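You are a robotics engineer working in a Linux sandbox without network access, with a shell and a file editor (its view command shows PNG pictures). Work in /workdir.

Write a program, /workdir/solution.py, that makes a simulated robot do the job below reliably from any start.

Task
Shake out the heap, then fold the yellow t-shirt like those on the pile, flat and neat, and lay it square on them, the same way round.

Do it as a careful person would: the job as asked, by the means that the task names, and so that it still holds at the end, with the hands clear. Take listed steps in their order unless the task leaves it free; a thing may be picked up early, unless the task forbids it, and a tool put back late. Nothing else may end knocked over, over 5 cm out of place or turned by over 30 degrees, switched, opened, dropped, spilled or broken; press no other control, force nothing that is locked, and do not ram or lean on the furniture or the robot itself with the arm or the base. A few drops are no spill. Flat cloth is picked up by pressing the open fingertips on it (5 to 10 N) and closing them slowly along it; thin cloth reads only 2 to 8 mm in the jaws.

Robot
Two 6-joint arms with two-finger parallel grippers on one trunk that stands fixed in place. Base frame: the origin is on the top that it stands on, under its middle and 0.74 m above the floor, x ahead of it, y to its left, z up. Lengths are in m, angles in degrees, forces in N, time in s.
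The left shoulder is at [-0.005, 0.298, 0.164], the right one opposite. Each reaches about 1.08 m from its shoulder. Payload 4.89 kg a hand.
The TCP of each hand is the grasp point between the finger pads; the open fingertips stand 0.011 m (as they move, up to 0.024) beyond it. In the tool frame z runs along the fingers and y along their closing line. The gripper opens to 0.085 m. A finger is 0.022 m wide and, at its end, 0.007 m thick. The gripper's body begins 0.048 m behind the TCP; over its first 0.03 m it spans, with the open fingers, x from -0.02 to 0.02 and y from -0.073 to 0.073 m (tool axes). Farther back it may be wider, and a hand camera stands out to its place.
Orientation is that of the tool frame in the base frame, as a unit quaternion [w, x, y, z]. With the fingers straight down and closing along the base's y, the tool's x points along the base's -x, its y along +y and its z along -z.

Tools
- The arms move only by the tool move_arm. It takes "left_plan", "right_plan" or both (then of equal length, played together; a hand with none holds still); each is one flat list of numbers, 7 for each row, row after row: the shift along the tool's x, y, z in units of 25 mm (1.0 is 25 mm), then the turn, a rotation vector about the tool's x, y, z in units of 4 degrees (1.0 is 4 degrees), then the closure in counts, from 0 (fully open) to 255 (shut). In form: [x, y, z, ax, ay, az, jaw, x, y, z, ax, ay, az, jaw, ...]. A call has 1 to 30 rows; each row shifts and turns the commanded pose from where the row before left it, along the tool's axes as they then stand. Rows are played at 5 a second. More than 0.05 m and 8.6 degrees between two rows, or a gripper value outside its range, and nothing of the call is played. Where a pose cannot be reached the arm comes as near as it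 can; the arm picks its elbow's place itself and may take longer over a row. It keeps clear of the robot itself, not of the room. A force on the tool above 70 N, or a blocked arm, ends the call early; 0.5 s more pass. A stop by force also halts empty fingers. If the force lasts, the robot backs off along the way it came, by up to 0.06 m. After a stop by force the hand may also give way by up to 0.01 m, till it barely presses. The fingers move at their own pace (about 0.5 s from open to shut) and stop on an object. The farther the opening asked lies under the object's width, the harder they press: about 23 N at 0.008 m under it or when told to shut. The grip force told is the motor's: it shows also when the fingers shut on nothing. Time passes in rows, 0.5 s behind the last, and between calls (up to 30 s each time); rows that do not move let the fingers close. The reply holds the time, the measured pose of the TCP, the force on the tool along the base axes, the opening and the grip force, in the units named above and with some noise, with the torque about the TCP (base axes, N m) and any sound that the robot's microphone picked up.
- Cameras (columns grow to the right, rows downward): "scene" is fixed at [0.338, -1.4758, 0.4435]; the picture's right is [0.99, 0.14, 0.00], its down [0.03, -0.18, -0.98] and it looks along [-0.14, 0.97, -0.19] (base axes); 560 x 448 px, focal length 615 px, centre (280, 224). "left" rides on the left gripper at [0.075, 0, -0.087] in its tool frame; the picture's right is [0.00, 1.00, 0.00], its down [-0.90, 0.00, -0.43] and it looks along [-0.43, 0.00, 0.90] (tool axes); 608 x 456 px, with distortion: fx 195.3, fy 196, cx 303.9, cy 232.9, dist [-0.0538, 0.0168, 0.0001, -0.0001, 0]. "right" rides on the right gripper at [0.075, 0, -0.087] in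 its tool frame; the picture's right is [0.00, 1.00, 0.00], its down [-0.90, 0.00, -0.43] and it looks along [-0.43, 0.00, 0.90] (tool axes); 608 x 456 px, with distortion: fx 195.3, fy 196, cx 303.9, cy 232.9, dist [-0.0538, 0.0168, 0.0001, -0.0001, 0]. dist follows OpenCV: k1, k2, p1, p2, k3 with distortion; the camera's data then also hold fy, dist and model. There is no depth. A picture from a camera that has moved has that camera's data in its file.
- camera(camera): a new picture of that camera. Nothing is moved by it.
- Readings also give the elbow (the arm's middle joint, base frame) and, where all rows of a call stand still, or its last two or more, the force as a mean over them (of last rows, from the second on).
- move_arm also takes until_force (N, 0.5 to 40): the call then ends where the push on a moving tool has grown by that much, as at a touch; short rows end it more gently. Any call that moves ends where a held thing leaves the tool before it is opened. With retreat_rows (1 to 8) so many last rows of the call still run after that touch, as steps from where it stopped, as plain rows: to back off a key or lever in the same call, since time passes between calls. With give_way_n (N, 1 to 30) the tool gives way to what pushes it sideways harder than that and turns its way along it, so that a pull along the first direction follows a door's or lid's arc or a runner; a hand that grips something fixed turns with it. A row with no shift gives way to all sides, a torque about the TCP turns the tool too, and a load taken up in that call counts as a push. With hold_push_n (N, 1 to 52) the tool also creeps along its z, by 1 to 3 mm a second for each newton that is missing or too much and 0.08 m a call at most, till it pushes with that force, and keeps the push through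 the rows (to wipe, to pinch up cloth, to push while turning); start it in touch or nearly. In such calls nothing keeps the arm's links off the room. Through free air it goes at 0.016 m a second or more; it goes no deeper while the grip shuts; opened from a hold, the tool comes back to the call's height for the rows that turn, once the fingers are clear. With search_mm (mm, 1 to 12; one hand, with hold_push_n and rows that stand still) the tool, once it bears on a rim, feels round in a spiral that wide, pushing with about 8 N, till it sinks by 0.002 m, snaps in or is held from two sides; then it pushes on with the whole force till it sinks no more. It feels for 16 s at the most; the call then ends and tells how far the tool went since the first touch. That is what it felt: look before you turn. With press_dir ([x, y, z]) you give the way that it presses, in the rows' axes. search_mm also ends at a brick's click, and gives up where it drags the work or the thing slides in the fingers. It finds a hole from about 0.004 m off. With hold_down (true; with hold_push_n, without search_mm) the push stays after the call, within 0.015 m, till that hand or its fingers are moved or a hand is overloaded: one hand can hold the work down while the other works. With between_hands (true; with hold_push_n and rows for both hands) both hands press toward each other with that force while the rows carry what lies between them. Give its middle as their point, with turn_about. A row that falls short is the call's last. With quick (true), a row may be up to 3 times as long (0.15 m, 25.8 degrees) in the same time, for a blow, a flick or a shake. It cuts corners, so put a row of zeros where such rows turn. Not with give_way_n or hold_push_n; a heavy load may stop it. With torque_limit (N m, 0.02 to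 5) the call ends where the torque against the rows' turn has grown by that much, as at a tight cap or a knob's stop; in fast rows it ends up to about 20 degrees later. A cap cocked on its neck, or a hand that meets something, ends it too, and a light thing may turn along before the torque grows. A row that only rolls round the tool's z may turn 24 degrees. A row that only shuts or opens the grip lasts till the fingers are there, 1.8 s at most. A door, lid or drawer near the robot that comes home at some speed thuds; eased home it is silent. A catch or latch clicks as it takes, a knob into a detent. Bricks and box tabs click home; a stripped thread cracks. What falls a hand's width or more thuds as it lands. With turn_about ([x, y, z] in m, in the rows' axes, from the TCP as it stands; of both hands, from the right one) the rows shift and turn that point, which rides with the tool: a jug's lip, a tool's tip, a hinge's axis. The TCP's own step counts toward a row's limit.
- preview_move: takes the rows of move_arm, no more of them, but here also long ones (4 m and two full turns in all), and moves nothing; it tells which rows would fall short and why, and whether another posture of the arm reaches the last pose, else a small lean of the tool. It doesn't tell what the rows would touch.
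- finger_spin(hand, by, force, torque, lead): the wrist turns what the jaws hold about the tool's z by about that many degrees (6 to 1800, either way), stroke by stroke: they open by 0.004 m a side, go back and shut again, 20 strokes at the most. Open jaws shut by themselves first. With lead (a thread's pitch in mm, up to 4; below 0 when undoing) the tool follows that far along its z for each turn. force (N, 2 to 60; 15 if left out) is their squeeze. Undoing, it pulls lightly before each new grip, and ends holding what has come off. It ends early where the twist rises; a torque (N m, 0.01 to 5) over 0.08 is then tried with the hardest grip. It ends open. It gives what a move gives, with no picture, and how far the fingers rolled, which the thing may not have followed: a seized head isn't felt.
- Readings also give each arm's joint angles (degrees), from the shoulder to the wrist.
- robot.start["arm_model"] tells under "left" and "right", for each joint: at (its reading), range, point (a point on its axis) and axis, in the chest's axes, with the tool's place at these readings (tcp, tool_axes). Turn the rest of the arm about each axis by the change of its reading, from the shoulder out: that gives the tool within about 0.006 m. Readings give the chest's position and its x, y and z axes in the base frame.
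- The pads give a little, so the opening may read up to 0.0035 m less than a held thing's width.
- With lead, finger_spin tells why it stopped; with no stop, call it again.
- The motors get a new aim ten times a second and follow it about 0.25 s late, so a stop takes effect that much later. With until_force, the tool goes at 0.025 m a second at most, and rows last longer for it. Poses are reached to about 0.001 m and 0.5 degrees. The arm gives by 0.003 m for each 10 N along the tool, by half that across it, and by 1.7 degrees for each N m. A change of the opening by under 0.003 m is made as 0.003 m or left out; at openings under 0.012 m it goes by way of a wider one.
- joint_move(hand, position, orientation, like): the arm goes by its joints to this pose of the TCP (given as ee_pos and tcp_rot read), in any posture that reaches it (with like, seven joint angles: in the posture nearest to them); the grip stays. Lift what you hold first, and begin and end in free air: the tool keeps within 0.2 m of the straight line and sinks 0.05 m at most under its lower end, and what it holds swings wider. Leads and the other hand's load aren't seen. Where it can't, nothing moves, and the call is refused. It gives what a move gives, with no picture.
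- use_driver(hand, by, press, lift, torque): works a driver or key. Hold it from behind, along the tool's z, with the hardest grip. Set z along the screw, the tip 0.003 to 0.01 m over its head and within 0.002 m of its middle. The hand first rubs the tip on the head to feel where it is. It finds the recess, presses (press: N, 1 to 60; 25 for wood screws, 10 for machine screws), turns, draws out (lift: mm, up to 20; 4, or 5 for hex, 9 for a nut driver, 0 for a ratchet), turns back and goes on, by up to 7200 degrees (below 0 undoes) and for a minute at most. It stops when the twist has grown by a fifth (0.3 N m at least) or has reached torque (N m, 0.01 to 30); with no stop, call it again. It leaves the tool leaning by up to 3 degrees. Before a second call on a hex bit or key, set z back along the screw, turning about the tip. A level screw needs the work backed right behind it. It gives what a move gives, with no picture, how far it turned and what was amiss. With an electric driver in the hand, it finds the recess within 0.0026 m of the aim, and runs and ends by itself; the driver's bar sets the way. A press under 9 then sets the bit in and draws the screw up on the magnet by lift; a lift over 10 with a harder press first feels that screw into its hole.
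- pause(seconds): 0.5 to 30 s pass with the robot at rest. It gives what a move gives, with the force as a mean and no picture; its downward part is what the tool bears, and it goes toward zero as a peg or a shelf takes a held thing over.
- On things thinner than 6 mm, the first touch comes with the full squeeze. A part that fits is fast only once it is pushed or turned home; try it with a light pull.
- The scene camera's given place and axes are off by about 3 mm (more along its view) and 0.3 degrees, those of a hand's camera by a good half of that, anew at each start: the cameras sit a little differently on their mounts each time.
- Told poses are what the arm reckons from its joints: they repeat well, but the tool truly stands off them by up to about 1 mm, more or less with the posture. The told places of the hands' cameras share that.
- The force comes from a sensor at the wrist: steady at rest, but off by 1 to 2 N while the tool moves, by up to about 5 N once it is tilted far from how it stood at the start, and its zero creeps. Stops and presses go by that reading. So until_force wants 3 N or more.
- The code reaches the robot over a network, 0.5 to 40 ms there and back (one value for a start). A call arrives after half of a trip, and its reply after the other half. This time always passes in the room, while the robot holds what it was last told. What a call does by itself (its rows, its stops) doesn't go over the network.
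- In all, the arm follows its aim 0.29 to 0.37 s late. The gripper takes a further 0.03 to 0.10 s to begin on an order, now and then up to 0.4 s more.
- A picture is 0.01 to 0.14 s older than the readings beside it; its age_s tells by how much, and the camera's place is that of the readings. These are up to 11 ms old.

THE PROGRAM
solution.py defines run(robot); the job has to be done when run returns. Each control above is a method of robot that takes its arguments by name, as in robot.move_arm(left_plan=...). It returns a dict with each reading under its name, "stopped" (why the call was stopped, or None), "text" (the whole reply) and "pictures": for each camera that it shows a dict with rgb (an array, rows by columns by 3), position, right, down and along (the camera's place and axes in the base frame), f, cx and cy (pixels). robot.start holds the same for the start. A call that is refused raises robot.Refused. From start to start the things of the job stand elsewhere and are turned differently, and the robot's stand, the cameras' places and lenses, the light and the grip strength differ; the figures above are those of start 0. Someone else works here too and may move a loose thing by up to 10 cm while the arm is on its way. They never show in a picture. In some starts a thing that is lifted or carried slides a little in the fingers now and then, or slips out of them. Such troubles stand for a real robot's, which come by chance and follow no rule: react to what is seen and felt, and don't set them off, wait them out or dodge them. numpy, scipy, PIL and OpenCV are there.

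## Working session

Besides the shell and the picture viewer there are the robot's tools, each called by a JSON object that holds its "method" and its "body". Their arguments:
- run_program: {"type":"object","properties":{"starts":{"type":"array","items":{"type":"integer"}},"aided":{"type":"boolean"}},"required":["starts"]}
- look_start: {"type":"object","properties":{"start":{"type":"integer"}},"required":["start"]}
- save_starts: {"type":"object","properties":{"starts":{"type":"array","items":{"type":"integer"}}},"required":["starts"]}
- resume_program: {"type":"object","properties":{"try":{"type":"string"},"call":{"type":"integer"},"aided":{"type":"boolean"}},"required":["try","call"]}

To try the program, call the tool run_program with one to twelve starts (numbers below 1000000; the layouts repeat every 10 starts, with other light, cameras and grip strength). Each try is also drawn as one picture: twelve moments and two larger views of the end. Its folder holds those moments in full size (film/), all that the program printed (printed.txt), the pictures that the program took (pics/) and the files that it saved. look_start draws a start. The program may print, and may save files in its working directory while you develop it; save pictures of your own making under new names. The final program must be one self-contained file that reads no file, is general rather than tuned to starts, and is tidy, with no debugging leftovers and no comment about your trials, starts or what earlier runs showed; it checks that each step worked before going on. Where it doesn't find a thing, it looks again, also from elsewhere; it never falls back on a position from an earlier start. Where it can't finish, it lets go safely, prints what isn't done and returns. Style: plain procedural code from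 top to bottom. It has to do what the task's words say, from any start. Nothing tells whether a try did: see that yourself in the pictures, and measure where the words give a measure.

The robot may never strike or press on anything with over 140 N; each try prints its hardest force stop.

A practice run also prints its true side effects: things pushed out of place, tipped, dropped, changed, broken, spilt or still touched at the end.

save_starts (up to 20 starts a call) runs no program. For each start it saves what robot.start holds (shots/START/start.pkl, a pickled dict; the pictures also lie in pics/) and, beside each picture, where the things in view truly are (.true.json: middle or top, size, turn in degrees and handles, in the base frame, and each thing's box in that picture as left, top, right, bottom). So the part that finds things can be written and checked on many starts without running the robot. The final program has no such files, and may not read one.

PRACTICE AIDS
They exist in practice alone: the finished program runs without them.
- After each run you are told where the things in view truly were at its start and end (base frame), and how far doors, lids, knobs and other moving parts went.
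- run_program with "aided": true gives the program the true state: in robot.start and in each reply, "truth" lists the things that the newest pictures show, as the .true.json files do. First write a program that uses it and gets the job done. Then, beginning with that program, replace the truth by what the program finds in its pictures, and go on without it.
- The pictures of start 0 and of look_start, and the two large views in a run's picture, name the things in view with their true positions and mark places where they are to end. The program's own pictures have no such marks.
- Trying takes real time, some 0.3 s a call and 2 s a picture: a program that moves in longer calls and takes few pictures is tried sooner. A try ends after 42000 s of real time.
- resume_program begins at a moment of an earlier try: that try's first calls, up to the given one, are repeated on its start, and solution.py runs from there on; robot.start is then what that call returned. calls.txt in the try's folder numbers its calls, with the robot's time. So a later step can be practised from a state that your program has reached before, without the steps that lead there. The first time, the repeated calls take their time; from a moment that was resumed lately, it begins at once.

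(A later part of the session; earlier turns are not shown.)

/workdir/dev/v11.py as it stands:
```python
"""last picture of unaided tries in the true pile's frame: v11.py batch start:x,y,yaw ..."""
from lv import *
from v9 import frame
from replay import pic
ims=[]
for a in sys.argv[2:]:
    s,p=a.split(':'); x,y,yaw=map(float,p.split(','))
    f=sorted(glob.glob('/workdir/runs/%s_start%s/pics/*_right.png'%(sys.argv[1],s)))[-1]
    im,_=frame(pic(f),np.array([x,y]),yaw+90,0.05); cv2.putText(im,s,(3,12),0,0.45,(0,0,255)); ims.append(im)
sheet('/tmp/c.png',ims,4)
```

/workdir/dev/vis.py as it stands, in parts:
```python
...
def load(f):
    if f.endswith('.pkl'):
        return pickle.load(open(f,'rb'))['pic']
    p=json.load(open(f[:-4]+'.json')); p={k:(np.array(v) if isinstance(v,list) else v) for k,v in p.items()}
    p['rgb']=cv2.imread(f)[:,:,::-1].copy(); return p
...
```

{"method": "run_program", "body": {"starts": [125,126,127,128,129,130,131,132,133,134]}}

```text
start 125: the program ran to its end; ended at 188 s after 82 calls; force stops 0; side effects: none; picture: runs/031_start125/film.png
truly, at the start (base frame, m): yellow t-shirt middle [0.166, -0.209, 0.03], its own corners (two of the hem, then the upper outer ends) [[0.203, -0.225, 0.001], [0.151, -0.228, 0.001], [0.053, -0.229, 0.001], [0.206, -0.15, 0.001]], the middle of its top edge [0.147, -0.223, 0.046], 20% lying open
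truly, at the end (base frame, m): yellow t-shirt middle [0.117, 0.173, 0.058], its own corners (two of the hem, then the upper outer ends) [[0.202, 0.202, 0.048], [0.215, 0.158, 0.05], [0.174, 0.183, 0.067], [0.128, 0.201, 0.061]], the middle of its top edge [0.225, 0.18, 0.046], 24% lying open; folded yellow t-shirt middle [0.123, 0.176, 0.031], turned -81.0 degrees; folded yellow t-shirt middle [0.122, 0.185, 0.01], turned -83.0 degrees

start 126: the program ran to its end; ended at 550 s after 237 calls; force stops 0; side effects: none; picture: runs/031_start126/film.png
truly, at the start (base frame, m): yellow t-shirt middle [0.137, -0.201, 0.03], its own corners (two of the hem, then the upper outer ends) [[0.145, -0.272, 0.002], [0.139, -0.217, 0.001], [0.239, -0.165, 0.001], [0.062, -0.261, 0.001]], the middle of its top edge [0.164, -0.114, 0.004], 20% lying open
truly, at the end (base frame, m): yellow t-shirt middle [0.118, 0.207, 0.058], its own corners (two of the hem, then the upper outer ends) [[0.2, 0.226, 0.046], [0.194, 0.158, 0.043], [0.133, 0.184, 0.054], [0.138, 0.204, 0.046]], the middle of its top edge [0.232, 0.192, 0.046], 26% lying open; folded yellow t-shirt middle [0.123, 0.204, 0.031], turned -93.0 degrees; folded yellow t-shirt middle [0.121, 0.205, 0.01], turned -96.0 degrees

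start 127: the program ran to its end; ended at 192 s after 82 calls; force stops 0; side effects: none; picture: runs/031_start127/film.png
truly, at the start (base frame, m): yellow t-shirt middle [0.137, -0.201, 0.03], its own corners (two of the hem, then the upper outer ends) [[0.145, -0.272, 0.002], [0.139, -0.217, 0.001], [0.239, -0.165, 0.001], [0.062, -0.261, 0.001]], the middle of its top edge [0.164, -0.114, 0.004], 20% lying open
truly, at the end (base frame, m): yellow t-shirt middle [0.109, 0.218, 0.056], its own corners (two of the hem, then the upper outer ends) [[0.185, 0.265, 0.052], [0.213, 0.184, 0.047], [0.124, 0.261, 0.067], [0.143, 0.188, 0.05]], the middle of its top edge [0.216, 0.256, 0.043], 27% lying open; folded yellow t-shirt middle [0.122, 0.216, 0.031], turned -76.0 degrees; folded yellow t-shirt middle [0.12, 0.225, 0.01], turned -78.0 degrees

start 128: the program ran to its end; ended at 360 s after 148 calls; force stops 0; side effects: none; picture: runs/031_start128/film.png
truly, at the start (base frame, m): yellow t-shirt middle [0.137, -0.201, 0.03], its own corners (two of the hem, then the upper outer ends) [[0.145, -0.272, 0.002], [0.139, -0.217, 0.001], [0.239, -0.165, 0.001], [0.062, -0.261, 0.001]], the middle of its top edge [0.164, -0.114, 0.004], 20% lying open
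truly, at the end (base frame, m): yellow t-shirt middle [0.145, 0.193, 0.057], its own corners (two of the hem, then the upper outer ends) [[0.246, 0.194, 0.045], [0.191, 0.13, 0.063], [0.196, 0.18, 0.058], [0.178, 0.13, 0.052]], the middle of its top edge [0.252, 0.149, 0.041], 27% lying open; folded yellow t-shirt middle [0.147, 0.191, 0.031], turned -111.0 degrees; folded yellow t-shirt middle [0.146, 0.198, 0.01], turned -114.0 degrees

start 129: the program ran to its end; ended at 288 s after 119 calls; force stops 0; side effects: none; picture: runs/031_start129/film.png
truly, at the start (base frame, m): yellow t-shirt middle [0.137, -0.201, 0.03], its own corners (two of the hem, then the upper outer ends) [[0.145, -0.272, 0.002], [0.139, -0.217, 0.001], [0.239, -0.165, 0.001], [0.062, -0.261, 0.001]], the middle of its top edge [0.164, -0.114, 0.004], 20% lying open
truly, at the end (base frame, m): yellow t-shirt middle [0.115, 0.194, 0.057], its own corners (two of the hem, then the upper outer ends) [[0.201, 0.251, 0.046], [0.197, 0.175, 0.059], [0.171, 0.202, 0.052], [0.178, 0.155, 0.058]], the middle of its top edge [0.221, 0.226, 0.043], 25% lying open; folded yellow t-shirt middle [0.117, 0.197, 0.031], turned -72.0 degrees; folded yellow t-shirt middle [0.115, 0.204, 0.01], turned -75.0 degrees

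start 130: the program ran to its end; ended at 244 s after 101 calls; force stops 0; side effects: none; picture: runs/031_start130/film.png
truly, at the start (base frame, m): yellow t-shirt middle [0.166, -0.209, 0.03], its own corners (two of the hem, then the upper outer ends) [[0.203, -0.225, 0.001], [0.151, -0.228, 0.001], [0.053, -0.229, 0.001], [0.206, -0.15, 0.001]], the middle of its top edge [0.147, -0.223, 0.046], 20% lying open
truly, at the end (base frame, m): yellow t-shirt middle [0.142, 0.181, 0.057], its own corners (two of the hem, then the upper outer ends) [[0.245, 0.174, 0.05], [0.213, 0.124, 0.051], [0.188, 0.19, 0.069], [0.168, 0.149, 0.051]], the middle of its top edge [0.246, 0.156, 0.047], 25% lying open; folded yellow t-shirt middle [0.151, 0.176, 0.031], turned -105.0 degrees; folded yellow t-shirt middle [0.149, 0.179, 0.01], turned -107.0 degrees

start 131: the program ran to its end; ended at 262 s after 113 calls; force stops 0; side effects: none; picture: runs/031_start131/film.png
truly, at the start (base frame, m): yellow t-shirt middle [0.166, -0.209, 0.03], its own corners (two of the hem, then the upper outer ends) [[0.203, -0.225, 0.001], [0.151, -0.228, 0.001], [0.053, -0.229, 0.001], [0.206, -0.15, 0.001]], the middle of its top edge [0.147, -0.223, 0.046], 20% lying open
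truly, at the end (base frame, m): yellow t-shirt middle [0.099, 0.19, 0.059], its own corners (two of the hem, then the upper outer ends) [[0.183, 0.197, 0.053], [0.174, 0.128, 0.057], [0.112, 0.164, 0.068], [0.101, 0.205, 0.058]], the middle of its top edge [0.213, 0.184, 0.043], 25% lying open; folded yellow t-shirt middle [0.109, 0.188, 0.031], turned -93.0 degrees; folded yellow t-shirt middle [0.108, 0.189, 0.01], turned -95.0 degrees

start 132: the program ran to its end; ended at 239 s after 102 calls; force stops 0; side effects: none; picture: runs/031_start132/film.png
truly, at the start (base frame, m): yellow t-shirt middle [0.166, -0.209, 0.03], its own corners (two of the hem, then the upper outer ends) [[0.203, -0.225, 0.001], [0.151, -0.228, 0.001], [0.053, -0.229, 0.001], [0.206, -0.15, 0.001]], the middle of its top edge [0.147, -0.223, 0.046], 20% lying open
truly, at the end (base frame, m): yellow t-shirt middle [0.086, 0.183, 0.057], its own corners (two of the hem, then the upper outer ends) [[0.178, 0.194, 0.049], [0.157, 0.119, 0.051], [0.135, 0.202, 0.072], [0.114, 0.2, 0.051]], the middle of its top edge [0.197, 0.176, 0.043], 27% lying open; folded yellow t-shirt middle [0.09, 0.182, 0.031], turned -95.0 degrees; folded yellow t-shirt middle [0.088, 0.181, 0.01], turned -98.0 degrees

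start 133: the program ran to its end; ended at 371 s after 158 calls; force stops 0; side effects: none; picture: runs/031_start133/film.png
truly, at the start (base frame, m): yellow t-shirt middle [0.166, -0.209, 0.03], its own corners (two of the hem, then the upper outer ends) [[0.203, -0.225, 0.001], [0.151, -0.228, 0.001], [0.053, -0.229, 0.001], [0.206, -0.15, 0.001]], the middle of its top edge [0.147, -0.223, 0.046], 20% lying open
truly, at the end (base frame, m): yellow t-shirt middle [0.116, 0.206, 0.057], its own corners (two of the hem, then the upper outer ends) [[0.214, 0.199, 0.052], [0.176, 0.141, 0.054], [0.124, 0.166, 0.055], [0.14, 0.158, 0.058]], the middle of its top edge [0.22, 0.163, 0.043], 25% lying open; folded yellow t-shirt middle [0.13, 0.205, 0.031], turned -107.0 degrees; folded yellow t-shirt middle [0.128, 0.209, 0.01], turned -109.0 degrees

start 134: the program ran to its end; ended at 278 s after 110 calls; force stops 0; side effects: none; picture: runs/031_start134/film.png
truly, at the start (base frame, m): yellow t-shirt middle [0.137, -0.201, 0.03], its own corners (two of the hem, then the upper outer ends) [[0.145, -0.272, 0.002], [0.139, -0.217, 0.001], [0.239, -0.165, 0.001], [0.062, -0.261, 0.001]], the middle of its top edge [0.164, -0.114, 0.004], 20% lying open
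truly, at the end (base frame, m): yellow t-shirt middle [0.1, 0.179, 0.056], its own corners (two of the hem, then the upper outer ends) [[0.188, 0.228, 0.047], [0.192, 0.153, 0.051], [0.141, 0.218, 0.065], [0.124, 0.195, 0.049]], the middle of its top edge [0.209, 0.203, 0.042], 27% lying open; folded yellow t-shirt middle [0.099, 0.179, 0.031], turned -77.0 degrees; folded yellow t-shirt middle [0.098, 0.188, 0.01], turned -80.0 degrees
```

```bash
cd /workdir/dev; A="125:0.123,0.176,-81,0.225,0.18 126:0.123,0.204,-93,0.232,0.192 127:0.122,0.216,-76,0.216,0.256 128:0.147,0.191,-111,0.252,0.149 129:0.117,0.197,-72,0.221,0.226 130:0.151,0.176,-105,0.246,0.156 131:0.109,0.188,-93,0.213,0.184 132:0.09,0.182,-95,0.197,0.176 133:0.13,0.205,-107,0.22,0.163 134:0.099,0.179,-77,0.209,0.203"; python m1.py 031 $A 2>&1 | tail -12; python v11.py 031 $(for a in $A; do echo $a | cut -d, -f1-3; done); cat ../runs/031_start*/printed.txt; cmp ../solution.py solution_R.py && echo same; python - <<'E'
import glob,json
for s in range(125,135):
    J=[json.load(open(f)) for f in sorted(glob.glob('/workdir/runs/031_start%d/pics/*_right.json'%s)) if '/000_' not in f]
    print(s,'final checks',sum(0.42<j['position'][2]<0.5 and j['position'][0]<0.2 and j['position'][1]>0.1 for j in J),end='; ')
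E
```

```text
125 size 178 x 222 edges back -4 front -2 right -3 left -8 turn -0.5 ragged 4 bump 2 neck off -10
126 size 187 x 224 edges back -6 front +1 right -2 left +0 turn +0.6 ragged 5 bump 2 neck off -7
127 size 193 x 227 edges back -4 front +2 right -6 left +10 turn +3.0 ragged 7 bump 3 neck off +7
128 size 188 x 233 edges back -7 front +11 right -2 left +1 turn +2.6 ragged 5 bump 5 neck off -3
129 size 183 x 225 edges back -7 front +3 right -3 left -3 turn +2.0 ragged 5 bump 4 neck off -6
130 size 185 x 222 edges back -4 front -2 right -8 left +4 turn +2.2 ragged 3 bump 2 neck off -2
131 size 182 x 225 edges back -2 front -2 right -5 left -1 turn +2.6 ragged 5 bump 3 neck off -1
132 size 192 x 224 edges back -8 front +4 right -2 left +5 turn +0.8 ragged 7 bump 2 neck off +1
133 size 189 x 229 edges back +9 front -8 right -1 left +1 turn -0.1 ragged 6 bump 4 neck off -16
134 size 193 x 226 edges back -9 front +6 right +3 left +1 turn +0.6 ragged 7 bump 3 neck off -0
same
125 final checks 1; 126 final checks 1; 127 final checks 1; 128 final checks 1; 129 final checks 1; 130 final checks 1; 131 final checks 1; 132 final checks 1; 133 final checks 1; 134 final checks 1; 
```

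View /tmp/c.png

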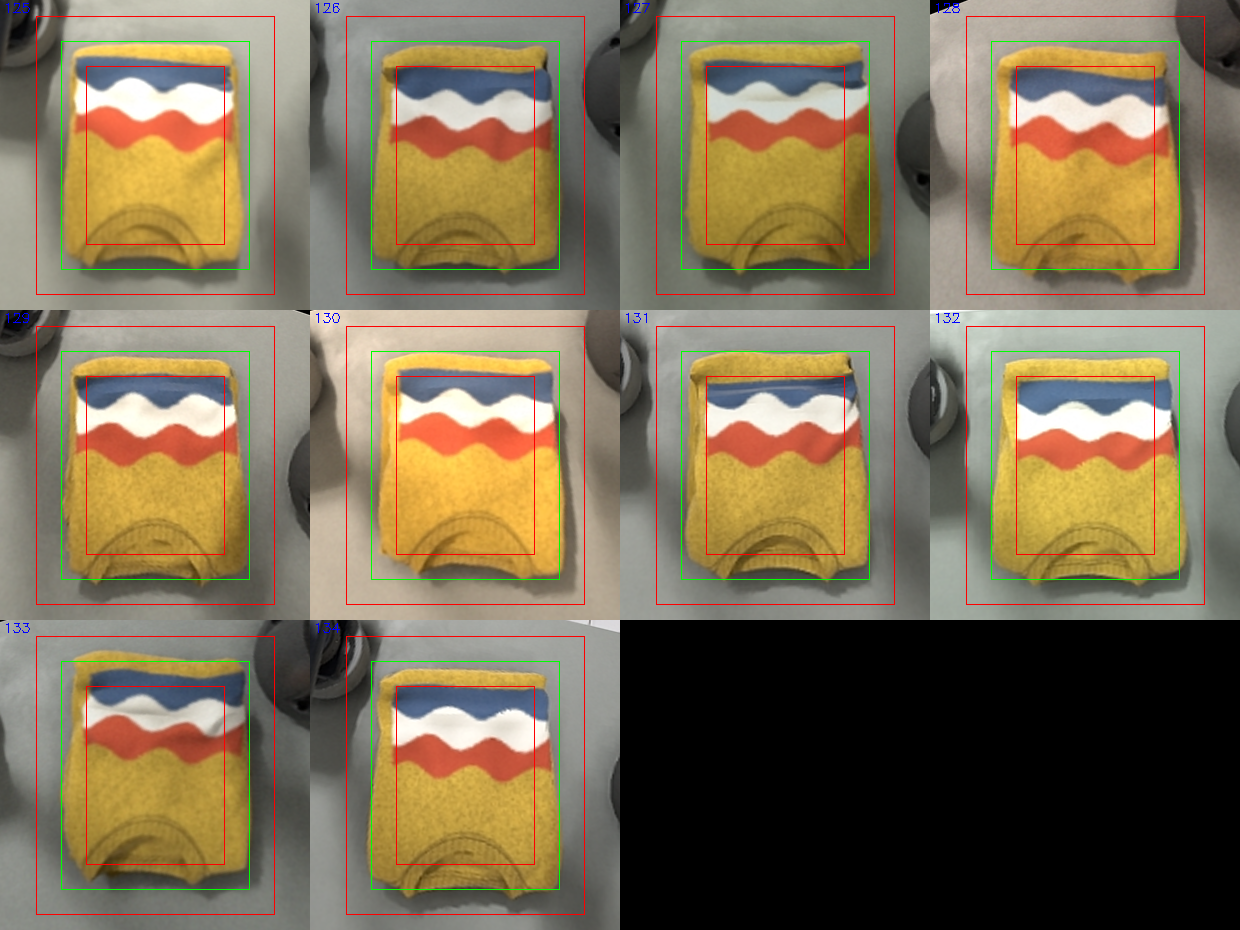

